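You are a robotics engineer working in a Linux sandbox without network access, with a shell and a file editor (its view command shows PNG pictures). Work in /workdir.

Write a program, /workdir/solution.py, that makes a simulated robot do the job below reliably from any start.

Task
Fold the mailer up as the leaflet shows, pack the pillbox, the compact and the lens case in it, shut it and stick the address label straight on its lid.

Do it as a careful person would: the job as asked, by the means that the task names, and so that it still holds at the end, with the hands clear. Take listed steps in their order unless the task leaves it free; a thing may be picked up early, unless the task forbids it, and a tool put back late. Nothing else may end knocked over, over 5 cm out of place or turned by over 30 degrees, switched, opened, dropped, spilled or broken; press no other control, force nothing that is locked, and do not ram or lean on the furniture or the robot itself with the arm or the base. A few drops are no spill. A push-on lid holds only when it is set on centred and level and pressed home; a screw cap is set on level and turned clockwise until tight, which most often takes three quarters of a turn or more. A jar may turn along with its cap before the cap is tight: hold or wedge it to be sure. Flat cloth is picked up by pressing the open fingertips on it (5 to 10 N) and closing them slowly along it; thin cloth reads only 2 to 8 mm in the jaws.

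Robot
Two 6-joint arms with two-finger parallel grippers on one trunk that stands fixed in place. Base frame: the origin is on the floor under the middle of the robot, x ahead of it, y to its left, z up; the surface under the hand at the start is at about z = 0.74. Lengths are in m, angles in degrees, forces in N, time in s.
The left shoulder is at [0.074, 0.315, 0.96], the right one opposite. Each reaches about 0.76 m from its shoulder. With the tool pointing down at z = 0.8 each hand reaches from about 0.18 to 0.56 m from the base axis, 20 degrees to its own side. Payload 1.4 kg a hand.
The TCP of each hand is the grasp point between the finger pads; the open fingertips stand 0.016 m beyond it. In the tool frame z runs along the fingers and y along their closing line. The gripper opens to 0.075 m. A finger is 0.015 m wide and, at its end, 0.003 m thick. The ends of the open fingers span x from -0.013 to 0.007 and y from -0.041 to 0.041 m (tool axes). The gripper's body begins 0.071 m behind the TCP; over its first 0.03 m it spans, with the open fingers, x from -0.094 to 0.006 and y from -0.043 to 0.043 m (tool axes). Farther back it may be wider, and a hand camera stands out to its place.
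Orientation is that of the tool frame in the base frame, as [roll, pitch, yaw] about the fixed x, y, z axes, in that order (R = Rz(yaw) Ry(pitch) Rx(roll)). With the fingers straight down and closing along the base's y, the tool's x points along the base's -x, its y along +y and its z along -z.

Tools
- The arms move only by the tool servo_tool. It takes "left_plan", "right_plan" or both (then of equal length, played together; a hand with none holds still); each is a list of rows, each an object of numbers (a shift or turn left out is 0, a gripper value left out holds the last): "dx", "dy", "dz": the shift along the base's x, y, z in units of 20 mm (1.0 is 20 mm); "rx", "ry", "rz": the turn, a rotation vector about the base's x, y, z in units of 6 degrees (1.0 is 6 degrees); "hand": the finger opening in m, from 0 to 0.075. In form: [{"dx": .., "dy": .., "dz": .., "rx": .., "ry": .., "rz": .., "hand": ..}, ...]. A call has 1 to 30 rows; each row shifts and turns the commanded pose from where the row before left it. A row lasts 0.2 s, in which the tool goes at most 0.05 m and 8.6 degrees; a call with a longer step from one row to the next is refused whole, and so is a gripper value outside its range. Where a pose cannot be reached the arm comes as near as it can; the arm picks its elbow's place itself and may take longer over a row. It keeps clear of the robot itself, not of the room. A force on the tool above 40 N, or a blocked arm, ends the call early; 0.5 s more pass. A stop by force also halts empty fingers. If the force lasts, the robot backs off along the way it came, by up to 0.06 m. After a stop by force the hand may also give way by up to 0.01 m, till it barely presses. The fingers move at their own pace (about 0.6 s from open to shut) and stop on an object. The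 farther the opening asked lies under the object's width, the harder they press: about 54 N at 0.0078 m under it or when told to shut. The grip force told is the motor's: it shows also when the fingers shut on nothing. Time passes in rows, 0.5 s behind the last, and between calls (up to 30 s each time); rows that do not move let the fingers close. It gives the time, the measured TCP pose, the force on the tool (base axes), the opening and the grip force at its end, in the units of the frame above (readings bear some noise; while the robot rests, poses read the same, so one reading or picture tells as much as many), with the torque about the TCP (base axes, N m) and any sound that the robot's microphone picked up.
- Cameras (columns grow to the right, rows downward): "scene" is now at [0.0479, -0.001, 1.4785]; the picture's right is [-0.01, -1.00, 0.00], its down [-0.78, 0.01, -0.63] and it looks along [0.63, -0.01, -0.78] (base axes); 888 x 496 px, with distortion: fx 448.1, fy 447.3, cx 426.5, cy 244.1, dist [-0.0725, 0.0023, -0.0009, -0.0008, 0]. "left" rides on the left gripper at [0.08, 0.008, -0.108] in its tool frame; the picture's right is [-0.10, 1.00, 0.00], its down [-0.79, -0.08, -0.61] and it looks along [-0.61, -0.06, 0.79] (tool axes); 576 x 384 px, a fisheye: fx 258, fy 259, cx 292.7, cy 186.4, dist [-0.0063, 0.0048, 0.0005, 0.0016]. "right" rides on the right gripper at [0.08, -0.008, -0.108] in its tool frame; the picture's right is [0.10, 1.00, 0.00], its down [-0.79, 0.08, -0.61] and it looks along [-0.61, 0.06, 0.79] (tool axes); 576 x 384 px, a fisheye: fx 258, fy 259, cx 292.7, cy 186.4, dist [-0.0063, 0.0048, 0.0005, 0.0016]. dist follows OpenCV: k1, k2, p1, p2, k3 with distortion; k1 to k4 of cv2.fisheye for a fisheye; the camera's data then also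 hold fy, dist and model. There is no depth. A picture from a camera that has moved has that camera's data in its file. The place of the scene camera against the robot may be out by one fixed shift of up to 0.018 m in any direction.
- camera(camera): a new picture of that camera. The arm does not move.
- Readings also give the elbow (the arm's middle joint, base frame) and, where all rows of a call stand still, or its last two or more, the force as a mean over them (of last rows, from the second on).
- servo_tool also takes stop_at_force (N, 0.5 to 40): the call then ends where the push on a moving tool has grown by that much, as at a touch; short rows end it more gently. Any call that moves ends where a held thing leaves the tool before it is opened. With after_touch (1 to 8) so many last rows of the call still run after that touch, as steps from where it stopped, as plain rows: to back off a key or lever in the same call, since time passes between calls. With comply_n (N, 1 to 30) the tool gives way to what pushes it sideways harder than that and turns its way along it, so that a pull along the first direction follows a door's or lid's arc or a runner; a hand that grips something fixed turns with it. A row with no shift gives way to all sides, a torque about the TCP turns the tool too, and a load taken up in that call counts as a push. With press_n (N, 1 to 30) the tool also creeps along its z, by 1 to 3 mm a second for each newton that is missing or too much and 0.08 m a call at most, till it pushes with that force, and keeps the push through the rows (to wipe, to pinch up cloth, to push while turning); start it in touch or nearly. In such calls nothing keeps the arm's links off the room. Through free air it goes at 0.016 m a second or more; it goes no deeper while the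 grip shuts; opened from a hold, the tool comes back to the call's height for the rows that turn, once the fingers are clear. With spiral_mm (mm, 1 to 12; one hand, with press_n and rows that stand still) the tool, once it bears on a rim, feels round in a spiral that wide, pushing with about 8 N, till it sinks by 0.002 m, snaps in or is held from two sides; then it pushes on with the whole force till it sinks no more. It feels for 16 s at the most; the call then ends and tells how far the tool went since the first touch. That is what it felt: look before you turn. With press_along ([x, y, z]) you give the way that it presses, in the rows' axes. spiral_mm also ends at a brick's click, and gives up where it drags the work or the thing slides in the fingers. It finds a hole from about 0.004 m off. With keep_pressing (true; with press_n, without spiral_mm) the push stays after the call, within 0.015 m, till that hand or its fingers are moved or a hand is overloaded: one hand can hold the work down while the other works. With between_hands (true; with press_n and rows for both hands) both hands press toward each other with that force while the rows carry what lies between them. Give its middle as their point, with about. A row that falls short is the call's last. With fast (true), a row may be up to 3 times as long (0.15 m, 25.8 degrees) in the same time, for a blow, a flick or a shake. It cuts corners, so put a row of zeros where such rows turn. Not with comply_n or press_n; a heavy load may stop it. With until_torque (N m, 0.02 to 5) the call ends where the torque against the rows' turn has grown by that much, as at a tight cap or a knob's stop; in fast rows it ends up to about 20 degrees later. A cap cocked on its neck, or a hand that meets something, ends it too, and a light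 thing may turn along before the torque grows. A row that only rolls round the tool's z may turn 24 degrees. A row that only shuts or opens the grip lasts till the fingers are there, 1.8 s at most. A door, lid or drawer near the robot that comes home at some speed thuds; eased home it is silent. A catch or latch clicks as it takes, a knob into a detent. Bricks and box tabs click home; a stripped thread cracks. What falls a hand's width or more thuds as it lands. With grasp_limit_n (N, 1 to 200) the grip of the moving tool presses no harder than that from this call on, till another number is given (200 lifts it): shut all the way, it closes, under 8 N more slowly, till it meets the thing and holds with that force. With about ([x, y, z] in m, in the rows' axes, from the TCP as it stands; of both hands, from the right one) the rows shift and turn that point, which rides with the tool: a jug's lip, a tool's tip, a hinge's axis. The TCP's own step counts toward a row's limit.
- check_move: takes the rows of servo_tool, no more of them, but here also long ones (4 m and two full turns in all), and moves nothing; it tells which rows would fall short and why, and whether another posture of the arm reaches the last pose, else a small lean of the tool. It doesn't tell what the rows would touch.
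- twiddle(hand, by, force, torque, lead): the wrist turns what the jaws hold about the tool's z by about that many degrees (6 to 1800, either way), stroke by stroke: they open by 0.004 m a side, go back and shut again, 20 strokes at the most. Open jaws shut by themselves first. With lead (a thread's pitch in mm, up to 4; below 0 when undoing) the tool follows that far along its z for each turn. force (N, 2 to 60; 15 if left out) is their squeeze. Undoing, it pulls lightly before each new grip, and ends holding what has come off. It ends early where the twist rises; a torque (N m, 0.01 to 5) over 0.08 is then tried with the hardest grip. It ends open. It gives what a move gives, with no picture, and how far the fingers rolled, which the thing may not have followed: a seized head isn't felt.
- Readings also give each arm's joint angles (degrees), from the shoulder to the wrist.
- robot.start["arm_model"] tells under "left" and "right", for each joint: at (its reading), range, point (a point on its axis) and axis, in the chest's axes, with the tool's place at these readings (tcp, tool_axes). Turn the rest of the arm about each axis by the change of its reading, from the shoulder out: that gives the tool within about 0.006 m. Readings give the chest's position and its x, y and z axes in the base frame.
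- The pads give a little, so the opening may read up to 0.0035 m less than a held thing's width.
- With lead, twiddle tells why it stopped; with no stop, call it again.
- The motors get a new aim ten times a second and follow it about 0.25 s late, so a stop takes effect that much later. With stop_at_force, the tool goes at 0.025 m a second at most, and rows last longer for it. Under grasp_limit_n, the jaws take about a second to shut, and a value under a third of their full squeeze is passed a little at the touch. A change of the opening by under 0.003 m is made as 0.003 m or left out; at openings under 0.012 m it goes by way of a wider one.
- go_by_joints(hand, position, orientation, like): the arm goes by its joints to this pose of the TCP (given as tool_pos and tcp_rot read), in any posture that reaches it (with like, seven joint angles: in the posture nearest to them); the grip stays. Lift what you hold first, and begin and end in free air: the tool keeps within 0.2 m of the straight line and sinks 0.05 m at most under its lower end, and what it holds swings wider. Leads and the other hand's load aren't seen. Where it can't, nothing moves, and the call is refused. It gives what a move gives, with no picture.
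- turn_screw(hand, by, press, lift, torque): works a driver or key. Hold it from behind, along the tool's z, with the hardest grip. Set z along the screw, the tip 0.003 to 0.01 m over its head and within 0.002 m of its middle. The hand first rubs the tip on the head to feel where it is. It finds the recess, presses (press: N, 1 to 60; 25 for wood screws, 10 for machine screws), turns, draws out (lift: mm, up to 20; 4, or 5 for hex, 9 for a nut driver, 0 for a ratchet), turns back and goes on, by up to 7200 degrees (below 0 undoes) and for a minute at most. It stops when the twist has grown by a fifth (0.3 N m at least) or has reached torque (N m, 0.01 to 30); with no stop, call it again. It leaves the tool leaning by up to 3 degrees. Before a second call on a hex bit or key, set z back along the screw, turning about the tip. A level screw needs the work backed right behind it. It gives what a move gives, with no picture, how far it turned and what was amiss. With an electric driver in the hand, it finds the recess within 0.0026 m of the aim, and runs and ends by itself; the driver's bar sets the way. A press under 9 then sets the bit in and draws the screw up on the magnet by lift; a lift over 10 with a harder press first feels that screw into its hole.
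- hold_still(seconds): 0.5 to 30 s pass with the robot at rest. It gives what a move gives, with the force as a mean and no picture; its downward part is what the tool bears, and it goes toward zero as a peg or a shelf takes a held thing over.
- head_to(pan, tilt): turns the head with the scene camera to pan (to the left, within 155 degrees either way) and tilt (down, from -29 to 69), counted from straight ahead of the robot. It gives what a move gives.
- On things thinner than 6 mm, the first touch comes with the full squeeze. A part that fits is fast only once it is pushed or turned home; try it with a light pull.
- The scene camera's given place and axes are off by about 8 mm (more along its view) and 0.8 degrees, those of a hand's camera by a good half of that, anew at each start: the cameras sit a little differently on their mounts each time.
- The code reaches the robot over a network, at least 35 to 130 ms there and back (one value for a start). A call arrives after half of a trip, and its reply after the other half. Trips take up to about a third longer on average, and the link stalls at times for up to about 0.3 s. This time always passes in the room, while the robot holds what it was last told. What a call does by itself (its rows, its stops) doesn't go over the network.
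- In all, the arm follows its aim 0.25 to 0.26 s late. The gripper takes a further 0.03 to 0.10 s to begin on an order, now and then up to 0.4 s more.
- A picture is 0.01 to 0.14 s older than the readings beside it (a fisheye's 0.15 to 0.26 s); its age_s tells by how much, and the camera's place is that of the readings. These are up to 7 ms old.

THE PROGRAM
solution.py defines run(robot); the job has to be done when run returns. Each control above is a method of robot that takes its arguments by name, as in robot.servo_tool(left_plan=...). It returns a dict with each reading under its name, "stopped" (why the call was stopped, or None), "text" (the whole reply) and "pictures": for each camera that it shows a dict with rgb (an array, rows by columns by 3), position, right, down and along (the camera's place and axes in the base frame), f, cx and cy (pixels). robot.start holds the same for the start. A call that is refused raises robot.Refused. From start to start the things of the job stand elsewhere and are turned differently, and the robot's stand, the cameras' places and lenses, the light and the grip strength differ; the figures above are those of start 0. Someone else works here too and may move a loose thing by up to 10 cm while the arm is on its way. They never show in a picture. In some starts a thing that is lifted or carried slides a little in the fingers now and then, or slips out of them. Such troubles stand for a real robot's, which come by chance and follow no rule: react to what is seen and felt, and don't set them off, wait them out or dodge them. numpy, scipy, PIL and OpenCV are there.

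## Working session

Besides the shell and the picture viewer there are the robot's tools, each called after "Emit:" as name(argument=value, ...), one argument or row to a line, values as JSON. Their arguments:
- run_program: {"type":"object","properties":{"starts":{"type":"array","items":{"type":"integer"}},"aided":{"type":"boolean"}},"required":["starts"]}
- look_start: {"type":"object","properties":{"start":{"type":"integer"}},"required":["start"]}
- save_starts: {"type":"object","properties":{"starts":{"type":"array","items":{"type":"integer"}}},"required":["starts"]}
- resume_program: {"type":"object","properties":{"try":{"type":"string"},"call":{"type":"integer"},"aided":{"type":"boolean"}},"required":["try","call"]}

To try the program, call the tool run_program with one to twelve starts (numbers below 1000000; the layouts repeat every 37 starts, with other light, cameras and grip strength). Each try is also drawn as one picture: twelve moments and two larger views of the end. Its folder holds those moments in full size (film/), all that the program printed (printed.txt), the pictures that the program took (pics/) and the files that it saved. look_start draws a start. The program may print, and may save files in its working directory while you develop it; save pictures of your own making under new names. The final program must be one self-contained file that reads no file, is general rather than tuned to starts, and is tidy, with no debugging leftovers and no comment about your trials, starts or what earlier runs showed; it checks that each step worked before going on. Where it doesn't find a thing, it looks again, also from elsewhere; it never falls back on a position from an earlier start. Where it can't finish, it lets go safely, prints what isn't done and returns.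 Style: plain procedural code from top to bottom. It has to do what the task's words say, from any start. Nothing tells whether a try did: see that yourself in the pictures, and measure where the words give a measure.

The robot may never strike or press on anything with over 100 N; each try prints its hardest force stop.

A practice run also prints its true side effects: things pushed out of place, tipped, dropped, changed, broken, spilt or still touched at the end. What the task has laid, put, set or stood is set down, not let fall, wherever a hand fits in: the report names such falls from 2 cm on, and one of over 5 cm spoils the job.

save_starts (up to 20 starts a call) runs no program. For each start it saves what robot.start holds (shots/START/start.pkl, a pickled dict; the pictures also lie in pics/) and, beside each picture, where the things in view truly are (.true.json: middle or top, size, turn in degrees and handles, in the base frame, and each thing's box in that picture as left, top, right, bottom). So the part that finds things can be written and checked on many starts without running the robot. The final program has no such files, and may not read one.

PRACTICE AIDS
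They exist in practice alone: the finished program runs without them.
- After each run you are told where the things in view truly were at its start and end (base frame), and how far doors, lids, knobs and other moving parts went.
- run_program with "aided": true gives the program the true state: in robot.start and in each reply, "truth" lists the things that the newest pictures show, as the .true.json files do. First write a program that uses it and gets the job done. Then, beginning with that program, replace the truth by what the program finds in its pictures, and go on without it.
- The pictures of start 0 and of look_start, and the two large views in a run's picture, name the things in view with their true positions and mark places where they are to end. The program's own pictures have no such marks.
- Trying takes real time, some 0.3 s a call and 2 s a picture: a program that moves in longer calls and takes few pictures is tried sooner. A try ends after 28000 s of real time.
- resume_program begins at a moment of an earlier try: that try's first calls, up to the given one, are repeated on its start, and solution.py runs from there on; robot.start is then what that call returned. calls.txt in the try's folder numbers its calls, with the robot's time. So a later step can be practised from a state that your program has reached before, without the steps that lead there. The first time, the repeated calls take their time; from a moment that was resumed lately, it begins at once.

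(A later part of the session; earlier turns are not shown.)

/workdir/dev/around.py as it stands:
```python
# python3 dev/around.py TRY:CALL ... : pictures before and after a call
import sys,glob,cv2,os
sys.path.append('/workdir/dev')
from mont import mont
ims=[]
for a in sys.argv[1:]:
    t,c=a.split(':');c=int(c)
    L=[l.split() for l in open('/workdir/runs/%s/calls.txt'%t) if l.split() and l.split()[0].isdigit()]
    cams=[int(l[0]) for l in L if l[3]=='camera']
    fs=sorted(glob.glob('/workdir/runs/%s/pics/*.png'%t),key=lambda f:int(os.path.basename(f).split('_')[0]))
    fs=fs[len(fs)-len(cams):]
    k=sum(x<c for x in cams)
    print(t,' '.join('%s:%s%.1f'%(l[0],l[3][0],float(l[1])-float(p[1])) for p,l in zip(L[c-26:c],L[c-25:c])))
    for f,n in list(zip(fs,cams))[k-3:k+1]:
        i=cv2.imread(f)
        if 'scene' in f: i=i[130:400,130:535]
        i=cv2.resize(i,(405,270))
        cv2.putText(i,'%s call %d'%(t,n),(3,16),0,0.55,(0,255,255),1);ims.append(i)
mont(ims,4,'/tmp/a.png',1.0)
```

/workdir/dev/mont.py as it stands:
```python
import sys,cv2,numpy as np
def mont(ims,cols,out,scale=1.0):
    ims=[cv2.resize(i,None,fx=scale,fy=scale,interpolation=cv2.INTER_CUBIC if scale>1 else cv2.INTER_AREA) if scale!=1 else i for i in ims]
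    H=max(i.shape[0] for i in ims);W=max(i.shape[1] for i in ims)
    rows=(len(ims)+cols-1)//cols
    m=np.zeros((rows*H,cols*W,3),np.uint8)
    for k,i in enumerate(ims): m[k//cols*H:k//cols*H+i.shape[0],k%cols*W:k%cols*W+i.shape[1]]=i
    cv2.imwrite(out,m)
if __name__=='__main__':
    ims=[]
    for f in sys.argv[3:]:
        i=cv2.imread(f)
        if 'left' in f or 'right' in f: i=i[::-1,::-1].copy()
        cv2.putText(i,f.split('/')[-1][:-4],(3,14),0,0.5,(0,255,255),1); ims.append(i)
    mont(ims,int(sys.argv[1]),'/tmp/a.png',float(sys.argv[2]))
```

Emit:
run_program(
  starts=[1207,1208,1209,1210,1212,1213,1214,1215,1216,1217,1218,1219],
)

```text
start 1207: the program ran to its end; ended at 1294 s after 713 calls; force stops 0; side effects: none; picture: runs/124_start1207/film.png
truly, at the start (base frame, m): mailer middle [0.381, 0.038, 0.741], turned -76.0 degrees; pillbox middle [0.558, 0.475, 0.759], turned -26.0 degrees; mailer inside top [0.385, 0.039, 0.743], turned -76.0 degrees; compact middle [0.522, 0.403, 0.758], turned -26.0 degrees; lens case middle [0.487, 0.332, 0.758], turned -26.0 degrees; address label middle [0.348, -0.372, 0.815], turned -76.0 degrees; mailer front wall middle [0.296, 0.017, 0.741], turned to 0.0 degrees (shut 90.0, open 0.0); mailer right front ear middle [0.323, -0.09, 0.741], turned to -0.0 degrees (shut 90.0, open 0.0); mailer left front ear middle [0.271, 0.124, 0.741], turned to -0.0 degrees (shut 90.0, open 0.0); mailer right outer wall middle [0.41, -0.079, 0.741], turned to -0.0 degrees (shut 90.0, open 0.0); mailer right wall top middle [0.418, -0.113, 0.741], turned to 0.0 degrees (shut 90.0, open 0.0); mailer left outer wall middle [0.353, 0.154, 0.741], turned to -0.0 degrees (shut 90.0, open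 0.0); mailer right inner wall middle [0.426, -0.146, 0.741], turned to 0.0 degrees (shut 90.0, open 0.0); mailer back wall middle [0.467, 0.058, 0.741], turned to -0.0 degrees (shut 90.0, open 0.0); mailer left wall top middle [0.345, 0.188, 0.741], turned to 0.0 degrees (shut 90.0, open 0.0); mailer right back ear middle [0.491, -0.049, 0.741], turned to 0.0 degrees (shut 90.0, open 0.0)
truly, at the end (base frame, m): mailer inside top [0.428, -0.09, 0.743], turned -89.0 degrees; lens case middle [0.407, -0.113, 0.751], turned -88.0 degrees; address label middle [0.43, -0.106, 0.805], turned -90.0 degrees; label feeder middle [0.384, -0.363, 0.777], turned -76.0 degrees; mailer right wall top middle [0.426, -0.175, 0.805], turned to 85.4 degrees (shut 90.0, open 0.0); mailer right outer wall middle [0.426, -0.178, 0.773], turned to 89.6 degrees (shut 90.0, open 0.0); mailer right lid wing middle [0.426, -0.167, 0.78], turned to 90.4 degrees (shut 90.0, open 0.0); mailer right inner wall middle [0.426, -0.171, 0.774], turned to 93.9 degrees (shut 90.0, open 0.0); lost property board middle [0.52, 0.399, 0.745], turned -26.0 degrees; mailer right back ear middle [0.457, -0.174, 0.771], turned to 89.5 degrees (shut 90.0, open 0.0); mailer lid middle [0.424, -0.09, 0.803], turned to 90.2 degrees (shut 90.0, open 0.0); mailer tuck flap middle [0.37, -0.091, 0.774], turned to 89.4 degrees (shut 90.0, open 0.0); mailer front wall middle [0.367, -0.091, 0.773], turned to 89.4 degrees (shut 90.0, open 0.0)
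truly, parts that move: mailer front wall turns from 90 (shut) to 0 (open) degrees: 0 at the start, -39.3 to 160.4 on the way, 89.4 at the end; mailer right front ear turns from 90 (shut) to 0 (open) degrees: -0 at the start, -75.9 to 165.4 on the way, 89.5 at the end; mailer left front ear turns from 90 (shut) to 0 (open) degrees: -0 at the start, -75.9 to 163.4 on the way, 89.5 at the end; mailer right outer wall turns from 90 (shut) to 0 (open) degrees: -0 at the start, -1.9 to 90.4 on the way, 89.6 at the end; mailer right wall top turns from 90 (shut) to 0 (open) degrees: 0 at the start, 0 to 88 on the way, 85.4 at the end; mailer left outer wall turns from 90 (shut) to 0 (open) degrees: -0 at the start, -1.8 to 90.5 on the way, 89.6 at the end; mailer right inner wall turns from 90 (shut) to 0 (open) degrees: 0 at the start, -0.1 to 135.7 on the way, 93.9 at the end; mailer back wall turns from 90 (shut) to 0 (open) degrees: -0 at the start, -0.2 to 137.4 on the way, 90.9 at the end
The mailer is packed, shut and labelled.

start 1208: the program ran to its end; ended at 1406 s after 753 calls; force stops 0; side effects: none; picture: runs/124_start1208/film.png
truly, at the start (base frame, m): mailer middle [0.338, -0.035, 0.741], turned -71.0 degrees; pillbox middle [0.453, 0.224, 0.759], turned 118.0 degrees; mailer inside top [0.342, -0.033, 0.743], turned -71.0 degrees; compact middle [0.524, 0.261, 0.758], turned 118.0 degrees; lens case middle [0.594, 0.299, 0.758], turned 118.0 degrees; address label middle [0.337, -0.492, 0.815], turned -73.0 degrees; mailer front wall middle [0.255, -0.064, 0.741], turned to 0.0 degrees (shut 90.0, open 0.0); mailer left front ear middle [0.22, 0.04, 0.741], turned to -0.0 degrees (shut 90.0, open 0.0); mailer right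 front ear middle [0.293, -0.167, 0.741], turned to -0.0 degrees (shut 90.0, open 0.0); mailer left outer wall middle [0.298, 0.079, 0.741], turned to -0.0 degrees (shut 90.0, open 0.0); mailer right outer wall middle [0.378, -0.148, 0.741], turned to -0.0 degrees (shut 90.0, open 0.0); mailer back wall middle [0.421, -0.005, 0.741], turned to -0.0 degrees (shut 90.0, open 0.0); mailer left wall top middle [0.286, 0.111, 0.741], turned to 0.0 degrees (shut 90.0, open 0.0); mailer right wall top middle [0.39, -0.181, 0.741], turned to 0.0 degrees (shut 90.0, open 0.0); mailer left back ear middle [0.383, 0.098, 0.741], turned to 0.0 degrees (shut 90.0, open 0.0); mailer right back ear middle [0.456, -0.109, 0.741], turned to 0.0 degrees (shut 90.0, open 0.0)
truly, at the end (base frame, m): lens case middle [0.406, -0.102, 0.751], turned 93.0 degrees; address label middle [0.422, -0.089, 0.805], turned -89.0 degrees; label feeder middle [0.373, -0.481, 0.777], turned -73.0 degrees; mailer right wall top middle [0.421, -0.159, 0.805], turned to 88.7 degrees (shut 90.0, open 0.0); mailer right outer wall middle [0.422, -0.162, 0.773], turned to 89.6 degrees (shut 90.0, open 0.0); mailer right inner wall middle [0.421, -0.155, 0.774], turned to 90.7 degrees (shut 90.0, open 0.0); mailer right lid wing middle [0.422, -0.149, 0.78], turned to 94.8 degrees (shut 90.0, open 0.0); lost property board middle [0.528, 0.264, 0.745], turned 118.0 degrees; mailer lid middle [0.42, -0.074, 0.803], turned to 90.5 degrees (shut 90.0, open 0.0); mailer front wall middle [0.363, -0.075, 0.773], turned to 89.4 degrees (shut 90.0, open 0.0); mailer tuck flap middle [0.365, -0.075, 0.774], turned to 89.1 degrees (shut 90.0, open 0.0)
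truly, parts that move: mailer front wall turns from 90 (shut) to 0 (open) degrees: 0 at the start, -38.4 to 160.7 on the way, 89.4 at the end; mailer left front ear turns from 90 (shut) to 0 (open) degrees: -0 at the start, -76.9 to 169.2 on the way, 89.5 at the end; mailer right front ear turns from 90 (shut) to 0 (open) degrees: -0 at the start, -76.9 to 167.5 on the way, 89.5 at the end; mailer left outer wall turns from 90 (shut) to 0 (open) degrees: -0 at the start, -1.6 to 90.5 on the way, 89.6 at the end; mailer right outer wall turns from 90 (shut) to 0 (open) degrees: -0 at the start, -1.7 to 90.4 on the way, 89.6 at the end; mailer back wall turns from 90 (shut) to 0 (open) degrees: -0 at the start, -0.1 to 119.7 on the way, 91 at the end; mailer left wall top turns from 90 (shut) to 0 (open) degrees: 0 at the start, -0.1 to 87.9 on the way, 86.8 at the end; mailer right wall top turns from 90 (shut) to 0 (open) degrees: 0 at the start, -0.1 to 91 on the way, 88.7 at the end
The mailer is packed, shut and labelled.

start 1209: the program ran to its end; ended at 1368 s after 735 calls; force stops 0; side effects: none; picture: runs/124_start1209/film.png
truly, at the start (base frame, m): mailer middle [0.398, -0.077, 0.741], turned -75.0 degrees; pillbox middle [0.363, 0.257, 0.759], turned 101.0 degrees; mailer inside top [0.401, -0.076, 0.743], turned -75.0 degrees; compact middle [0.442, 0.272, 0.758], turned 101.0 degrees; lens case middle [0.52, 0.287, 0.758], turned 101.0 degrees; address label middle [0.413, -0.452, 0.815], turned -81.0 degrees; label feeder middle [0.45, -0.446, 0.777], turned -81.0 degrees; mailer right inner wall middle [0.446, -0.26, 0.741], turned to 0.0 degrees (shut 90.0, open 0.0); lost property board middle [0.447, 0.273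, 0.745], turned 101.0 degrees; mailer right wall top middle [0.437, -0.227, 0.741], turned to 0.0 degrees (shut 90.0, open 0.0); mailer right front ear middle [0.342, -0.206, 0.741], turned to -0.0 degrees (shut 90.0, open 0.0); mailer right outer wall middle [0.428, -0.193, 0.741], turned to -0.0 degrees (shut 90.0, open 0.0); mailer right back ear middle [0.509, -0.162, 0.741], turned to 0.0 degrees (shut 90.0, open 0.0)
truly, at the end (base frame, m): lens case middle [0.415, -0.097, 0.751], turned 93.0 degrees; address label middle [0.426, -0.075, 0.805], turned -90.0 degrees; label feeder middle [0.45, -0.446, 0.777], turned -81.0 degrees; lost property board middle [0.447, 0.273, 0.745], turned 101.0 degrees; mailer right wall top middle [0.429, -0.147, 0.805], turned to 88.1 degrees (shut 90.0, open 0.0); mailer right outer wall middle [0.429, -0.15, 0.773], turned to 89.6 degrees (shut 90.0, open 0.0); mailer right lid wing middle [0.43, -0.137, 0.78], turned to 93.9 degrees (shut 90.0, open 0.0); mailer right inner wall middle [0.429, -0.143, 0.774], turned to 91.2 degrees (shut 90.0, open 0.0); mailer lid middle [0.431, -0.061, 0.803], turned to 90.2 degrees (shut 90.0, open 0.0); mailer tuck flap middle [0.376, -0.061, 0.774], turned to 89.5 degrees (shut 90.0, open 0.0); mailer front wall middle [0.373, -0.061, 0.773], turned to 89.4 degrees (shut 90.0, open 0.0)
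truly, parts that move: mailer right inner wall turns from 90 (shut) to 0 (open) degrees: 0 at the start, 0 to 134.2 on the way, 91.2 at the end; mailer right wall top turns from 90 (shut) to 0 (open) degrees: 0 at the start, -0.1 to 90.8 on the way, 88.1 at the end; mailer right front ear turns from 90 (shut) to 0 (open) degrees: -0 at the start, -76.4 to 172 on the way, 89.5 at the end; mailer right outer wall turns from 90 (shut) to 0 (open) degrees: -0 at the start, -1.4 to 90.5 on the way, 89.6 at the end; mailer right back ear turns from 90 (shut) to 0 (open) degrees: 0 at the start, -0.1 to 155.9 on the way, 89.5 at the end; mailer left inner wall turns from 90 (shut) to 0 (open) degrees: 0 at the start, 0 to 138.7 on the way, 92.6 at the end; mailer front wall turns from 90 (shut) to 0 (open) degrees: 0 at the start, -40.3 to 160.5 on the way, 89.4 at the end; mailer left outer wall turns from 90 (shut) to 0 (open) degrees: -0 at the start, -1.3 to 90.5 on the way, 89.6 at the end
The mailer is packed, shut and labelled.

start 1210: the program ran to its end; ended at 1190 s after 614 calls; force stops 0; side effects: none; picture: runs/124_start1210/film.png
truly, at the start (base frame, m): mailer middle [0.43, 0.071, 0.741], turned -126.0 degrees; pillbox middle [0.371, 0.472, 0.759], turned 72.0 degrees; mailer inside top [0.433, 0.068, 0.743], turned -126.0 degrees; compact middle [0.447, 0.447, 0.758], turned 72.0 degrees; lens case middle [0.523, 0.423, 0.758], turned 72.0 degrees; address label middle [0.488, -0.301, 0.815], turned -100.0 degrees; lost property board middle [0.452, 0.446, 0.745], turned 72.0 degrees; mailer right front ear middle [0.295, 0.032, 0.741], turned to -0.0 degrees (shut 90.0, open 0.0); mailer right inner wall middle [0.319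, -0.083, 0.741], turned to 0.0 degrees (shut 90.0, open 0.0); mailer right wall top middle [0.339, -0.055, 0.741], turned to 0.0 degrees (shut 90.0, open 0.0); mailer right outer wall middle [0.36, -0.027, 0.741], turned to -0.0 degrees (shut 90.0, open 0.0); mailer right back ear middle [0.436, -0.069, 0.741], turned to 0.0 degrees (shut 90.0, open 0.0); mailer left front ear middle [0.424, 0.21, 0.741], turned to -0.0 degrees (shut 90.0, open 0.0); mailer front wall middle [0.359, 0.122, 0.741], turned to 0.0 degrees (shut 90.0, open 0.0); mailer back wall middle [0.501, 0.019, 0.741], turned to -0.0 degrees (shut 90.0, open 0.0); mailer left inner wall middle [0.54, 0.224, 0.741], turned to 0.0 degrees (shut 90.0, open 0.0)
truly, at the end (base frame, m): mailer middle [0.434, 0.059, 0.742], turned -92.0 degrees; pillbox middle [0.371, 0.472, 0.759], turned 72.0 degrees; mailer inside top [0.438, 0.058, 0.743], turned -92.0 degrees; compact middle [0.447, 0.447, 0.758], turned 72.0 degrees; lens case middle [0.523, 0.423, 0.758], turned 72.0 degrees; address label middle [0.488, -0.301, 0.815], turned -100.0 degrees; lost property board middle [0.452, 0.446, 0.745], turned 72.0 degrees; mailer left inner wall middle [0.44, 0.239, 0.763], turned to 42.3 degrees (shut 90.0, open 0.0); label feeder middle [0.525, -0.307, 0.777], turned -100.0 degrees; mailer left lid wing middle [0.525, 0.156, 0.856], turned to -0.6 degrees (shut 90.0, open 0.0); mailer left wall top middle [0.439, 0.213, 0.742], turned to 0.9 degrees (shut 90.0, open 0.0); mailer left front ear middle [0.404, 0.143, 0.773], turned to 92.6 degrees (shut 90.0, open 0.0); mailer left outer wall middle [0.438, 0.179, 0.741], turned to -0.0 degrees (shut 90.0, open 0.0); mailer left back ear middle [0.477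, 0.144, 0.777], turned to 86.2 degrees (shut 90.0, open 0.0); mailer right inner wall middle [0.429, -0.083, 0.786], turned to 91.5 degrees (shut 90.0, open 0.0); mailer tuck flap middle [0.543, 0.055, 0.935], turned to 0.1 degrees (shut 90.0, open 0.0)
truly, parts that move: mailer right front ear turns from 90 (shut) to 0 (open) degrees: -0 at the start, -76 to 172 on the way, 90.1 at the end; mailer right inner wall turns from 90 (shut) to 0 (open) degrees: 0 at the start, 0 to 154.7 on the way, 91.5 at the end; mailer right wall top turns from 90 (shut) to 0 (open) degrees: 0 at the start, -0.1 to 25.9 on the way, 12.1 at the end; mailer right outer wall turns from 90 (shut) to 0 (open) degrees: -0 at the start, -2.3 to 90.5 on the way, 12.8 at the end; mailer right back ear turns from 90 (shut) to 0 (open) degrees: 0 at the start, 0 to 153.2 on the way, 85.5 at the end; mailer left front ear turns from 90 (shut) to 0 (open) degrees: -0 at the start, -76 to 169.8 on the way, 92.6 at the end; mailer front wall turns from 90 (shut) to 0 (open) degrees: 0 at the start, -39.3 to 160.4 on the way, 87 at the end; mailer back wall turns from 90 (shut) to 0 (open) degrees: -0 at the start, -0.2 to 137.5 on the way, 75.6 at the end
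Stopped at locking the left side wall: the side wall was missed.
Not done: locking the left side wall, packing the pillbox, packing the compact, packing the lens case, folding the left wing in, folding the right wing in, shutting the lid, sticking the label on.

start 1212: the program ran to its end; ended at 1291 s after 678 calls; force stops 0; side effects: none; picture: runs/124_start1212/film.png
truly, at the start (base frame, m): mailer middle [0.361, 0.04, 0.741], turned -131.0 degrees; pillbox middle [0.457, 0.363, 0.759], turned -103.0 degrees; mailer inside top [0.364, 0.038, 0.743], turned -131.0 degrees; compact middle [0.379, 0.381, 0.758], turned -103.0 degrees; lens case middle [0.301, 0.399, 0.758], turned -103.0 degrees; address label middle [0.357, -0.364, 0.815], turned -61.0 degrees; mailer right outer wall middle [0.282, -0.05, 0.741], turned to -0.0 degrees (shut 90.0, open 0.0); mailer right front ear middle [0.223, 0.015, 0.741], turned to -0.0 degrees (shut 90.0, open 0.0); mailer right wall top middle [0.259, -0.076, 0.741], turned to 0.0 degrees (shut 90.0, open 0.0); mailer right inner wall middle [0.237, -0.102, 0.741], turned to 0.0 degrees (shut 90.0, open 0.0); mailer front wall middle [0.295, 0.098, 0.741], turned to 0.0 degrees (shut 90.0, open 0.0); mailer right back ear middle [0.354, -0.099, 0.741], turned to 0.0 degrees (shut 90.0, open 0.0); mailer back wall middle [0.427, -0.018, 0.741], turned to -0.0 degrees (shut 90.0, open 0.0); lost property board middle [0.374, 0.382, 0.745], turned -103.0 degrees; mailer left front ear middle [0.368, 0.18, 0.741], turned to -0.0 degrees (shut 90.0, open 0.0); mailer right lid wing middle [0.427, -0.15, 0.741], turned to 0.0 degrees (shut 90.0, open 0.0)
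truly, at the end (base frame, m): mailer middle [0.424, -0.095, 0.741], turned -91.0 degrees; lens case middle [0.405, -0.121, 0.751], turned 89.0 degrees; address label middle [0.433, -0.115, 0.807], turned -92.0 degrees; label feeder middle [0.39, -0.345, 0.777], turned -60.0 degrees; lost property board middle [0.374, 0.382, 0.745], turned -103.0 degrees; mailer right wall top middle [0.423, -0.18, 0.805], turned to 85.5 degrees (shut 90.0, open 0.0); mailer right outer wall middle [0.423, -0.184, 0.773], turned to 89.6 degrees (shut 90.0, open 0.0); mailer right lid wing middle [0.423, -0.172, 0.782], turned to 90.9 degrees (shut 90.0, open 0.0); mailer right inner wall middle [0.423, -0.177, 0.774], turned to 93.8 degrees (shut 90.0, open 0.0); mailer lid middle [0.425, -0.095, 0.805], turned to 88.0 degrees (shut 90.0, open 0.0); mailer tuck flap middle [0.37, -0.095, 0.778], turned to 91.6 degrees (shut 90.0, open 0.0); mailer front wall middle [0.367, -0.095, 0.773], turned to 89.4 degrees (shut 90.0, open 0.0)
truly, parts that move: mailer right outer wall turns from 90 (shut) to 0 (open) degrees: -0 at the start, -2 to 90.6 on the way, 89.6 at the end; mailer right front ear turns from 90 (shut) to 0 (open) degrees: -0 at the start, -77 to 162.1 on the way, 89.5 at the end; mailer right wall top turns from 90 (shut) to 0 (open) degrees: 0 at the start, -0.2 to 88.3 on the way, 85.5 at the end; mailer right inner wall turns from 90 (shut) to 0 (open) degrees: 0 at the start, 0 to 129.9 on the way, 93.8 at the end; mailer front wall turns from 90 (shut) to 0 (open) degrees: 0 at the start, -41.2 to 160.7 on the way, 89.4 at the end; mailer right back ear turns from 90 (shut) to 0 (open) degrees: 0 at the start, 0 to 162.9 on the way, 89.5 at the end; mailer back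 wall turns from 90 (shut) to 0 (open) degrees: -0 at the start, -0.1 to 137.2 on the way, 90.9 at the end; mailer left front ear turns from 90 (shut) to 0 (open) degrees: -0 at the start, -77 to 169.4 on the way, 89.8 at the end
The mailer is packed, shut and labelled.

start 1213: the program ran to its end; ended at 1284 s after 673 calls; force stops 0; side effects: none; picture: runs/124_start1213/film.png
truly, at the start (base frame, m): mailer middle [0.418, -0.019, 0.741], turned -89.0 degrees; pillbox middle [0.605, 0.322, 0.759], turned -154.0 degrees; mailer inside top [0.422, -0.019, 0.743], turned -89.0 degrees; compact middle [0.57, 0.394, 0.758], turned -154.0 degrees; lens case middle [0.535, 0.467, 0.758], turned -154.0 degrees; address label middle [0.401, -0.332, 0.815], turned -109.0 degrees; label feeder middle [0.437, -0.344, 0.777], turned -109.0 degrees; mailer right inner wall middle [0.421, -0.208, 0.741], turned to 0.0 degrees (shut 90.0, open 0.0); mailer right wall top middle [0.42, -0.174, 0.741], turned to 0.0 degrees (shut 90.0, open 0.0); mailer right front ear middle [0.333, -0.13, 0.741], turned to -0.0 degrees (shut 90.0, open 0.0); mailer right outer wall middle [0.42, -0.139, 0.741], turned to -0.0 degrees (shut 90.0, open 0.0); mailer right back ear middle [0.506, -0.128, 0.741], turned to 0.0 degrees (shut 90.0, open 0.0)
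truly, at the end (base frame, m): lens case middle [0.412, -0.001, 0.751], turned 91.0 degrees; address label middle [0.429, 0.013, 0.807], turned -91.0 degrees; label feeder middle [0.437, -0.344, 0.777], turned -108.0 degrees; mailer left wall top middle [0.428, 0.117, 0.805], turned to 86.4 degrees (shut 90.0, open 0.0); lost property board middle [0.568, 0.399, 0.745], turned -154.0 degrees; mailer left outer wall middle [0.428, 0.12, 0.773], turned to 89.6 degrees (shut 90.0, open 0.0); mailer left inner wall middle [0.428, 0.113, 0.774], turned to 92.9 degrees (shut 90.0, open 0.0); mailer right wall top middle [0.427, -0.054, 0.805], turned to 87.7 degrees (shut 90.0, open 0.0)
truly, parts that move: mailer right inner wall turns from 90 (shut) to 0 (open) degrees: 0 at the start, 0 to 135 on the way, 91.7 at the end; mailer right wall top turns from 90 (shut) to 0 (open) degrees: 0 at the start, -0.1 to 90.6 on the way, 87.7 at the end; mailer right front ear turns from 90 (shut) to 0 (open) degrees: -0 at the start, -76.2 to 166.7 on the way, 89.5 at the end; mailer right outer wall turns from 90 (shut) to 0 (open) degrees: -0 at the start, -2.2 to 90.4 on the way, 89.6 at the end; mailer right back ear turns from 90 (shut) to 0 (open) degrees: 0 at the start, -0.8 to 162.4 on the way, 89.5 at the end; mailer left inner wall turns from 90 (shut) to 0 (open) degrees: 0 at the start, -0.1 to 137.9 on the way, 92.9 at the end; mailer left wall top turns from 90 (shut) to 0 (open) degrees: 0 at the start, -0.1 to 87.5 on the way, 86.4 at the end; mailer left front ear turns from 90 (shut) to 0 (open) degrees: -0 at the start, -76.2 to 163.9 on the way, 89.5 at the end
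The mailer is packed, shut and labelled.

start 1214: the program ran to its end; ended at 945 s after 528 calls; force stops 0; side effects: none; picture: runs/124_start1214/film.png
truly, at the start (base frame, m): mailer middle [0.437, 0.011, 0.741], turned -103.0 degrees; pillbox middle [0.65, 0.249, 0.759], turned -167.0 degrees; mailer inside top [0.441, 0.01, 0.743], turned -103.0 degrees; compact middle [0.632, 0.327, 0.758], turned -167.0 degrees; lens case middle [0.613, 0.405, 0.758], turned -167.0 degrees; address label middle [0.429, -0.353, 0.815], turned -90.0 degrees; mailer right front ear middle [0.328, -0.077, 0.741], turned to -0.0 degrees (shut 90.0, open 0.0); mailer right outer wall middle [0.411, -0.106, 0.741], turned to -0.0 degrees (shut 90.0, open 0.0); mailer right wall top middle [0.403, -0.14, 0.741], turned to 0.0 degrees (shut 90.0, open 0.0); mailer right inner wall middle [0.396, -0.173, 0.741], turned to 0.0 degrees (shut 90.0, open 0.0); mailer front wall middle [0.352, 0.03, 0.741], turned to 0.0 degrees (shut 90.0, open 0.0); mailer right back ear middle [0.498, -0.115, 0.741], turned to 0.0 degrees (shut 90.0, open 0.0); mailer back wall middle [0.523, -0.008, 0.741], turned to -0.0 degrees (shut 90.0, open 0.0); mailer left front ear middle [0.377, 0.137, 0.741], turned to -0.0 degrees (shut 90.0, open 0.0); mailer left outer wall middle [0.463, 0.128, 0.741], turned to -0.0 degrees (shut 90.0, open 0.0); mailer right lid wing middle [0.586, -0.125, 0.741], turned to 0.0 degrees (shut 90.0, open 0.0)
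truly, at the end (base frame, m): mailer middle [0.446, -0.004, 0.741], turned -87.0 degrees; pillbox middle [0.65, 0.249, 0.759], turned -167.0 degrees; mailer inside top [0.45, -0.004, 0.743], turned -87.0 degrees; compact middle [0.632, 0.327, 0.758], turned -167.0 degrees; lens case middle [0.613, 0.405, 0.758], turned -167.0 degrees; address label middle [0.429, -0.353, 0.815], turned -90.0 degrees; label feeder middle [0.467, -0.353, 0.777], turned -90.0 degrees; mailer left lid wing middle [0.499, 0.099, 0.86], turned to -1.2 degrees (shut 90.0, open 0.0); mailer right lid wing middle [0.509, -0.101, 0.86], turned to -0.4 degrees (shut 90.0, open 0.0); mailer left wall top middle [0.442, 0.081, 0.805], turned to 86.7 degrees (shut 90.0, open 0.0); mailer right wall top middle [0.45, -0.089, 0.805], turned to 85.8 degrees (shut 90.0, open 0.0); mailer left outer wall middle [0.442, 0.085, 0.773], turned to 89.6 degrees (shut 90.0, open 0.0); mailer right outer wall middle [0.45, -0.092, 0.773], turned to 89.6 degrees (shut 90.0, open 0.0); mailer left inner wall middle [0.442, 0.077, 0.774], turned to 92.6 degrees (shut 90.0, open 0.0); mailer right inner wall middle [0.45, -0.085, 0.774], turned to 93.5 degrees (shut 90.0, open 0.0)
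truly, parts that move: mailer right front ear turns from 90 (shut) to 0 (open) degrees: -0 at the start, -74.9 to 163.8 on the way, 89.5 at the end; mailer right outer wall turns from 90 (shut) to 0 (open) degrees: -0 at the start, -2.5 to 90.4 on the way, 89.6 at the end; mailer right wall top turns from 90 (shut) to 0 (open) degrees: 0 at the start, -0.1 to 88.8 on the way, 85.8 at the end; mailer right inner wall turns from 90 (shut) to 0 (open) degrees: 0 at the start, 0 to 134.4 on the way, 93.5 at the end; mailer front wall turns from 90 (shut) to 0 (open) degrees: 0 at the start, -42.1 to 160.1 on the way, 88.3 at the end; mailer right back ear turns from 90 (shut) to 0 (open) degrees: 0 at the start, -0.1 to 157.6 on the way, 89.5 at the end; mailer back wall turns from 90 (shut) to 0 (open) degrees: -0 at the start, -0.2 to 113.6 on the way, 90.1 at the end; mailer left front ear turns from 90 (shut) to 0 (open) degrees: -0 at the start, -74.9 to 164.1 on the way, 89.5 at the end
Stopped at packing the pillbox: the pillbox was moved.
Not done: packing the pillbox, packing the compact, packing the lens case, folding the left wing in, folding the right wing in, shutting the lid, sticking the label on.

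start 1215: the program ran to its end; ended at 1268 s after 688 calls; force stops 0; side effects: none; picture: runs/124_start1215/film.png
truly, at the start (base frame, m): mailer middle [0.465, 0.058, 0.741], turned -97.0 degrees; pillbox middle [0.518, 0.384, 0.759], turned -143.0 degrees; mailer inside top [0.469, 0.057, 0.743], turned -97.0 degrees; compact middle [0.469, 0.448, 0.758], turned -143.0 degrees; lens case middle [0.421, 0.512, 0.758], turned -143.0 degrees; address label middle [0.428, -0.319, 0.815], turned -108.0 degrees; label feeder middle [0.464, -0.33, 0.777], turned -108.0 degrees; lost property board middle [0.466, 0.452, 0.745], turned -143.0 degrees; mailer left front ear middle [0.392, 0.177, 0.741], turned to -0.0 degrees (shut 90.0, open 0.0); mailer left inner wall middle [0.488, 0.245, 0.741], turned to 0.0 degrees (shut 90.0, open 0.0); mailer right inner wall middle [0.441, -0.13, 0.741], turned to 0.0 degrees (shut 90.0, open 0.0); mailer left wall top middle [0.484, 0.211, 0.741], turned to 0.0 degrees (shut 90.0, open 0.0); mailer left outer wall middle [0.48, 0.177, 0.741], turned to -0.0 degrees (shut 90.0, open 0.0); mailer right wall top middle [0.445, -0.096, 0.741], turned to 0.0 degrees (shut 90.0, open 0.0); mailer front wall middle [0.378, 0.068, 0.741], turned to 0.0 degrees (shut 90.0, open 0.0); mailer right front ear middle [0.365, -0.041, 0.741], turned to -0.0 degrees (shut 90.0, open 0.0)
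truly, at the end (base frame, m): mailer middle [0.414, 0.05, 0.741], turned -96.0 degrees; lens case middle [0.397, 0.018, 0.751], turned 83.0 degrees; address label middle [0.416, 0.034, 0.804], turned -97.0 degrees; label feeder middle [0.464, -0.33, 0.777], turned -108.0 degrees; lost property board middle [0.466, 0.452, 0.745], turned -143.0 degrees; mailer left wall top middle [0.424, 0.134, 0.805], turned to 86.5 degrees (shut 90.0, open 0.0); mailer left outer wall middle [0.424, 0.138, 0.773], turned to 89.6 degrees (shut 90.0, open 0.0); mailer left inner wall middle [0.423, 0.131, 0.774], turned to 92.8 degrees (shut 90.0, open 0.0); mailer lid middle [0.415, 0.05, 0.802], turned to 91.5 degrees (shut 90.0, open 0.0); mailer front wall middle [0.358, 0.056, 0.773], turned to 89.4 degrees (shut 90.0, open 0.0); mailer tuck flap middle [0.361, 0.056, 0.772], turned to 88.1 degrees (shut 90.0, open 0.0)
truly, parts that move: mailer left front ear turns from 90 (shut) to 0 (open) degrees: -0 at the start, -61.8 to 164.5 on the way, 89.5 at the end; mailer left inner wall turns from 90 (shut) to 0 (open) degrees: 0 at the start, -0.2 to 136.1 on the way, 92.8 at the end; mailer right inner wall turns from 90 (shut) to 0 (open) degrees: 0 at the start, 0 to 125.5 on the way, 91.3 at the end; mailer left wall top turns from 90 (shut) to 0 (open) degrees: 0 at the start, -0.1 to 87.7 on the way, 86.5 at the end; mailer left outer wall turns from 90 (shut) to 0 (open) degrees: -0 at the start, -1.6 to 90.5 on the way, 89.6 at the end; mailer right wall top turns from 90 (shut) to 0 (open) degrees: 0 at the start, -0.1 to 90.2 on the way, 88 at the end; mailer front wall turns from 90 (shut) to 0 (open) degrees: 0 at the start, -38.8 to 156.3 on the way, 89.4 at the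 end; mailer right front ear turns from 90 (shut) to 0 (open) degrees: -0 at the start, -61.8 to 167.1 on the way, 89.5 at the end
The mailer is packed, shut and labelled.

start 1216: the program ran to its end; ended at 1299 s after 704 calls; force stops 0; side effects: none; picture: runs/124_start1216/film.png
truly, at the start (base frame, m): mailer middle [0.454, -0.112, 0.741], turned -63.0 degrees; pillbox middle [0.626, 0.339, 0.759], turned -75.0 degrees; mailer inside top [0.458, -0.11, 0.743], turned -63.0 degrees; compact middle [0.549, 0.318, 0.758], turned -75.0 degrees; lens case middle [0.472, 0.298, 0.758], turned -75.0 degrees; address label middle [0.44, -0.454, 0.815], turned -98.0 degrees; label feeder middle [0.477, -0.46, 0.777], turned -98.0 degrees; mailer right front ear middle [0.426, -0.249, 0.741], turned to -0.0 degrees (shut 90.0, open 0.0); lost property board middle [0.544, 0.317, 0.745], turned -75.0 degrees; mailer right inner wall middle [0.539, -0.281, 0.741], turned to 0.0 degrees (shut 90.0, open 0.0); mailer front wall middle [0.376, -0.151, 0.741], turned to 0.0 degrees (shut 90.0, open 0.0); mailer right wall top middle [0.524, -0.25, 0.741], turned to 0.0 degrees (shut 90.0, open 0.0); mailer right outer wall middle [0.508, -0.219, 0.741], turned to -0.0 degrees (shut 90.0, open 0.0)
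truly, at the end (base frame, m): lens case middle [0.405, -0.076, 0.751], turned -89.0 degrees; address label middle [0.419, -0.061, 0.806], turned -93.0 degrees; label feeder middle [0.477, -0.459, 0.777], turned -98.0 degrees; mailer right wall top middle [0.418, -0.127, 0.805], turned to 85.3 degrees (shut 90.0, open 0.0); lost property board middle [0.544, 0.317, 0.745], turned -75.0 degrees; mailer right outer wall middle [0.418, -0.13, 0.773], turned to 89.6 degrees (shut 90.0, open 0.0); mailer right inner wall middle [0.418, -0.123, 0.774], turned to 94.1 degrees (shut 90.0, open 0.0); mailer right lid wing middle [0.419, -0.116, 0.781], turned to 94.8 degrees (shut 90.0, open 0.0); mailer left wall top middle [0.425, 0.044, 0.805], turned to 86.9 degrees (shut 90.0, open 0.0)
truly, parts that move: mailer right front ear turns from 90 (shut) to 0 (open) degrees: -0 at the start, -76.7 to 167.5 on the way, 89.5 at the end; mailer right inner wall turns from 90 (shut) to 0 (open) degrees: 0 at the start, 0 to 135.6 on the way, 94.1 at the end; mailer front wall turns from 90 (shut) to 0 (open) degrees: 0 at the start, -40 to 160.6 on the way, 89.4 at the end; mailer right wall top turns from 90 (shut) to 0 (open) degrees: 0 at the start, -0.1 to 87.9 on the way, 85.3 at the end; mailer right outer wall turns from 90 (shut) to 0 (open) degrees: -0 at the start, -2 to 90.4 on the way, 89.6 at the end; mailer left wall top turns from 90 (shut) to 0 (open) degrees: 0 at the start, -0.1 to 88 on the way, 86.9 at the end; mailer left inner wall turns from 90 (shut) to 0 (open) degrees: 0 at the start, 0 to 139.3 on the way, 92.5 at the end; mailer left outer wall turns from 90 (shut) to 0 (open) degrees: -0 at the start, -1.9 to 90.5 on the way, 89.6 at the end
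The mailer is packed, shut and labelled.

start 1217: the program ran to its end; ended at 1462 s after 777 calls; force stops 1, the hardest at 40 N; side effects: none; picture: runs/124_start1217/film.png
truly, at the start (base frame, m): mailer middle [0.439, 0.04, 0.741], turned -73.0 degrees; pillbox middle [0.448, 0.436, 0.759], turned 113.0 degrees; mailer inside top [0.443, 0.042, 0.743], turned -73.0 degrees; compact middle [0.521, 0.467, 0.758], turned 113.0 degrees; lens case middle [0.595, 0.498, 0.758], turned 113.0 degrees; address label middle [0.438, -0.31, 0.815], turned -128.0 degrees; mailer front wall middle [0.355, 0.015, 0.741], turned to 0.0 degrees (shut 90.0, open 0.0); mailer right front ear middle [0.388, -0.09, 0.741], turned to -0.0 degrees (shut 90.0, open 0.0); mailer left front ear middle [0.324, 0.121, 0.741], turned to -0.0 degrees (shut 90.0, open 0.0); mailer right outer wall middle [0.474, -0.074, 0.741], turned to -0.0 degrees (shut 90.0, open 0.0); mailer left outer wall middle [0.404, 0.155, 0.741], turned to -0.0 degrees (shut 90.0, open 0.0); mailer left inner wall middle [0.384, 0.222, 0.741], turned to 0.0 degrees (shut 90.0, open 0.0); mailer right wall top middle [0.484, -0.108, 0.741], turned to 0.0 degrees (shut 90.0, open 0.0); mailer left wall top middle [0.394, 0.189, 0.741], turned to 0.0 degrees (shut 90.0, open 0.0); mailer right inner wall middle [0.493, -0.141, 0.741], turned to 0.0 degrees (shut 90.0, open 0.0); mailer back wall middle [0.523, 0.066, 0.741], turned to -0.0 degrees (shut 90.0, open 0.0)
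truly, at the end (base frame, m): mailer middle [0.425, 0.057, 0.741], turned -93.0 degrees; pillbox middle [0.462, 0.057, 0.752], turned -95.0 degrees; compact middle [0.418, 0.088, 0.751], turned 124.0 degrees; lens case middle [0.409, 0.029, 0.751], turned -92.0 degrees; address label middle [0.427, 0.04, 0.805], turned -94.0 degrees; label feeder middle [0.468, -0.334, 0.777], turned -128.0 degrees; mailer left wall top middle [0.429, 0.142, 0.805], turned to 85.9 degrees (shut 90.0, open 0.0); lost property board middle [0.526, 0.469, 0.745], turned 113.0 degrees; mailer left outer wall middle [0.429, 0.146, 0.773], turned to 89.6 degrees (shut 90.0, open 0.0); mailer left lid wing middle [0.429, 0.133, 0.78], turned to 92.4 degrees (shut 90.0, open 0.0); mailer left inner wall middle [0.429, 0.139, 0.774], turned to 93.4 degrees (shut 90.0, open 0.0); mailer lid middle [0.425, 0.057, 0.803], turned to 90.7 degrees (shut 90.0, open 0.0); mailer front wall middle [0.368, 0.06, 0.773], turned to 89.4 degrees (shut 90.0, open 0.0); mailer tuck flap middle [0.371, 0.06, 0.773], turned to 88.9 degrees (shut 90.0, open 0.0)
truly, parts that move: mailer front wall turns from 90 (shut) to 0 (open) degrees: 0 at the start, -40.3 to 160.5 on the way, 89.4 at the end; mailer right front ear turns from 90 (shut) to 0 (open) degrees: -0 at the start, -76.5 to 168.6 on the way, 89.5 at the end; mailer left front ear turns from 90 (shut) to 0 (open) degrees: -0 at the start, -76.5 to 168.7 on the way, 89.5 at the end; mailer right outer wall turns from 90 (shut) to 0 (open) degrees: -0 at the start, -1.8 to 90.4 on the way, 89.6 at the end; mailer left outer wall turns from 90 (shut) to 0 (open) degrees: -0 at the start, -1.7 to 90.4 on the way, 89.6 at the end; mailer left inner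 wall turns from 90 (shut) to 0 (open) degrees: 0 at the start, 0 to 133.7 on the way, 93.4 at the end; mailer right wall top turns from 90 (shut) to 0 (open) degrees: 0 at the start, -0.5 to 87.3 on the way, 84.7 at the end; mailer left wall top turns from 90 (shut) to 0 (open) degrees: 0 at the start, -0.1 to 87.2 on the way, 85.9 at the end
The mailer is packed, shut and labelled.

start 1218: the program ran to its end; ended at 1308 s after 729 calls; force stops 2, the hardest at 40 N; side effects: none; picture: runs/124_start1218/film.png
truly, at the start (base frame, m): mailer middle [0.459, -0.034, 0.741], turned -92.0 degrees; pillbox middle [0.486, 0.388, 0.759], turned 66.0 degrees; mailer inside top [0.463, -0.034, 0.743], turned -92.0 degrees; compact middle [0.559, 0.355, 0.758], turned 66.0 degrees; lens case middle [0.632, 0.322, 0.758], turned 66.0 degrees; address label middle [0.444, -0.398, 0.815], turned -123.0 degrees; mailer right front ear middle [0.368, -0.14, 0.741], turned to -0.0 degrees (shut 90.0, open 0.0); mailer front wall middle [0.371, -0.03, 0.741], turned to 0.0 degrees (shut 90.0, open 0.0); mailer right outer wall middle [0.454, -0.154, 0.741], turned to -0.0 degrees (shut 90.0, open 0.0); mailer left inner wall middle [0.466, 0.155, 0.741], turned to 0.0 degrees (shut 90.0, open 0.0); mailer right wall top middle [0.453, -0.188, 0.741], turned to 0.0 degrees (shut 90.0, open 0.0); mailer left front ear middle [0.376, 0.08, 0.741], turned to -0.0 degrees (shut 90.0, open 0.0); mailer right inner wall middle [0.451, -0.223, 0.741], turned to 0.0 degrees (shut 90.0, open 0.0); mailer left wall top middle [0.464, 0.121, 0.741], turned to 0.0 degrees (shut 90.0, open 0.0); lost property board middle [0.564, 0.353, 0.745], turned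 66.0 degrees; mailer left outer wall middle [0.463, 0.086, 0.741], turned to -0.0 degrees (shut 90.0, open 0.0)
truly, at the end (base frame, m): lens case middle [0.402, -0.037, 0.751], turned -91.0 degrees; address label middle [0.419, -0.026, 0.807], turned -94.0 degrees; label feeder middle [0.476, -0.418, 0.777], turned -123.0 degrees; mailer right wall top middle [0.413, -0.091, 0.805], turned to 86.4 degrees (shut 90.0, open 0.0); lost property board middle [0.564, 0.353, 0.745], turned 66.0 degrees; mailer left wall top middle [0.425, 0.079, 0.805], turned to 87.4 degrees (shut 90.0, open 0.0); mailer right outer wall middle [0.413, -0.094, 0.773], turned to 89.6 degrees (shut 90.0, open 0.0); mailer right lid wing middle [0.414, -0.083, 0.782], turned to 90.7 degrees (shut 90.0, open 0.0); mailer right inner wall middle [0.413, -0.087, 0.774], turned to 92.9 degrees (shut 90.0, open 0.0); mailer left outer wall middle [0.425, 0.082, 0.773], turned to 89.6 degrees (shut 90.0, open 0.0); mailer left inner wall middle [0.425, 0.075, 0.774], turned to 91.9 degrees (shut 90.0, open 0.0)
truly, parts that move: mailer right front ear turns from 90 (shut) to 0 (open) degrees: -0 at the start, -74 to 166.3 on the way, 89.5 at the end; mailer front wall turns from 90 (shut) to 0 (open) degrees: 0 at the start, -38.9 to 159.8 on the way, 89.4 at the end; mailer right outer wall turns from 90 (shut) to 0 (open) degrees: -0 at the start, -1.8 to 90.4 on the way, 89.6 at the end; mailer left inner wall turns from 90 (shut) to 0 (open) degrees: 0 at the start, 0 to 135.7 on the way, 91.9 at the end; mailer right wall top turns from 90 (shut) to 0 (open) degrees: 0 at the start, -0.6 to 88.8 on the way, 86.4 at the end; mailer left front ear turns from 90 (shut) to 0 (open)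 degrees: -0 at the start, -74 to 164.8 on the way, 89.5 at the end; mailer right inner wall turns from 90 (shut) to 0 (open) degrees: 0 at the start, -0.2 to 130.9 on the way, 92.9 at the end; mailer left wall top turns from 90 (shut) to 0 (open) degrees: 0 at the start, -0.5 to 88.5 on the way, 87.4 at the end
The mailer is packed, shut and labelled.

start 1219: the program ran to its end; ended at 1283 s after 692 calls; force stops 0; side effects: none; picture: runs/124_start1219/film.png
truly, at the start (base frame, m): mailer middle [0.513, 0.028, 0.741], turned -154.0 degrees; pillbox middle [0.492, 0.338, 0.759], turned -161.0 degrees; mailer inside top [0.515, 0.024, 0.743], turned -154.0 degrees; compact middle [0.466, 0.413, 0.758], turned -161.0 degrees; lens case middle [0.44, 0.489, 0.758], turned -161.0 degrees; address label middle [0.45, -0.366, 0.815], turned -76.0 degrees; mailer right inner wall middle [0.343, -0.056, 0.741], turned to 0.0 degrees (shut 90.0, open 0.0); mailer right wall top middle [0.374, -0.041, 0.741], turned to 0.0 degrees (shut 90.0, open 0.0); mailer right outer wall middle [0.405, -0.026, 0.741], turned to -0.0 degrees (shut 90.0, open 0.0); mailer right front ear middle [0.376, 0.056, 0.741], turned to -0.0 degrees (shut 90.0, open 0.0); mailer right back ear middle [0.453, -0.099, 0.741], turned to 0.0 degrees (shut 90.0, open 0.0); lost property board middle [0.465, 0.418, 0.745], turned -161.0 degrees; mailer front wall middle [0.474, 0.106, 0.741], turned to 0.0 degrees (shut 90.0, open 0.0); mailer right lid wing middle [0.501, -0.174, 0.741], turned to 0.0 degrees (shut 90.0, open 0.0); mailer back wall middle [0.552, -0.051, 0.741], turned to -0.0 degrees (shut 90.0, open 0.0); mailer lid middle [0.59, -0.129, 0.741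], turned to -0.0 degrees (shut 90.0, open 0.0)
truly, at the end (base frame, m): lens case middle [0.405, -0.019, 0.76], turned 92.0 degrees; address label middle [0.428, -0.011, 0.804], turned -91.0 degrees; label feeder middle [0.487, -0.356, 0.777], turned -76.0 degrees; lost property board middle [0.465, 0.418, 0.745], turned -161.0 degrees; mailer left wall top middle [0.422, 0.095, 0.805], turned to 86.8 degrees (shut 90.0, open 0.0); mailer right wall top middle [0.42, -0.076, 0.805], turned to 85.9 degrees (shut 90.0, open 0.0); mailer left outer wall middle [0.422, 0.098, 0.773], turned to 89.6 degrees (shut 90.0, open 0.0); mailer right outer wall middle [0.42, -0.079, 0.773], turned to 89.6 degrees (shut 90.0, open 0.0); mailer left inner wall middle [0.422, 0.091, 0.774], turned to 92.5 degrees (shut 90.0, open 0.0); mailer right inner wall middle [0.42, -0.072, 0.774], turned to 93.4 degrees (shut 90.0, open 0.0)
truly, parts that move: mailer right inner wall turns from 90 (shut) to 0 (open) degrees: 0 at the start, 0 to 129.8 on the way, 93.4 at the end; mailer right wall top turns from 90 (shut) to 0 (open) degrees: 0 at the start, -0.2 to 88.5 on the way, 85.9 at the end; mailer right outer wall turns from 90 (shut) to 0 (open) degrees: -0 at the start, -1.4 to 90.4 on the way, 89.6 at the end; mailer right front ear turns from 90 (shut) to 0 (open) degrees: -0 at the start, -75.3 to 164.9 on the way, 89.5 at the end; mailer right back ear turns from 90 (shut) to 0 (open) degrees: 0 at the start, 0 to 156.7 on the way, 89.5 at the end; mailer front wall turns from 90 (shut) to 0 (open) degrees: 0 at the start, -37.8 to 160.2 on the way, 89.4 at the end; mailer right lid wing turns from 90 (shut) to 0 (open) degrees: 0 at the start, 0 to 164.7 on the way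, 92.2 at the end; mailer back wall turns from 90 (shut) to 0 (open) degrees: -0 at the start, -0.1 to 136.3 on the way, 91 at the end
The mailer is packed, shut and labelled.
```

```bash
cd /workdir; for d in runs/124_*; do echo $d $(grep go_by_joints $d/calls.txt | awk '{print $1}' | tr '\n' ' '); done; c=$(grep go_by_joints runs/124_start1214/calls.txt | awk '{print $1}' | tail -4 | head -1); python3 dev/around.py 124_start1214:$c; ls runs/124_start1214/pics/*left.png | tail -5
```

```text
runs/124_start1207 495 501
runs/124_start1208 297 303 482 488
runs/124_start1209 280 286 461 467
runs/124_start1210 373 379 424 430 516 522 535 541 555 561 573 579 607 613
runs/124_start1212
runs/124_start1213
runs/124_start1214 432 438 454 460 477 483 500 506 521 527
runs/124_start1215
runs/124_start1216
runs/124_start1217
runs/124_start1218 133 139
runs/124_start1219
124_start1214 476:s1.4 477:g0.8 478:s1.2 479:s1.1 480:s1.4 481:s0.8 482:s2.2 483:g0.8 484:s2.6 485:c0.1 486:s1.7 487:c0.1 488:c1.0 489:c0.3 490:s2.8 491:c0.1 492:s3.9 493:s1.0 494:s0.9 495:c0.1 496:s1.5 497:s1.2 498:s0.7 499:s1.4 500:g0.8
runs/124_start1214/pics/516_left.png
runs/124_start1214/pics/535_left.png
runs/124_start1214/pics/539_left.png
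runs/124_start1214/pics/558_left.png
runs/124_start1214/pics/560_left.png
```

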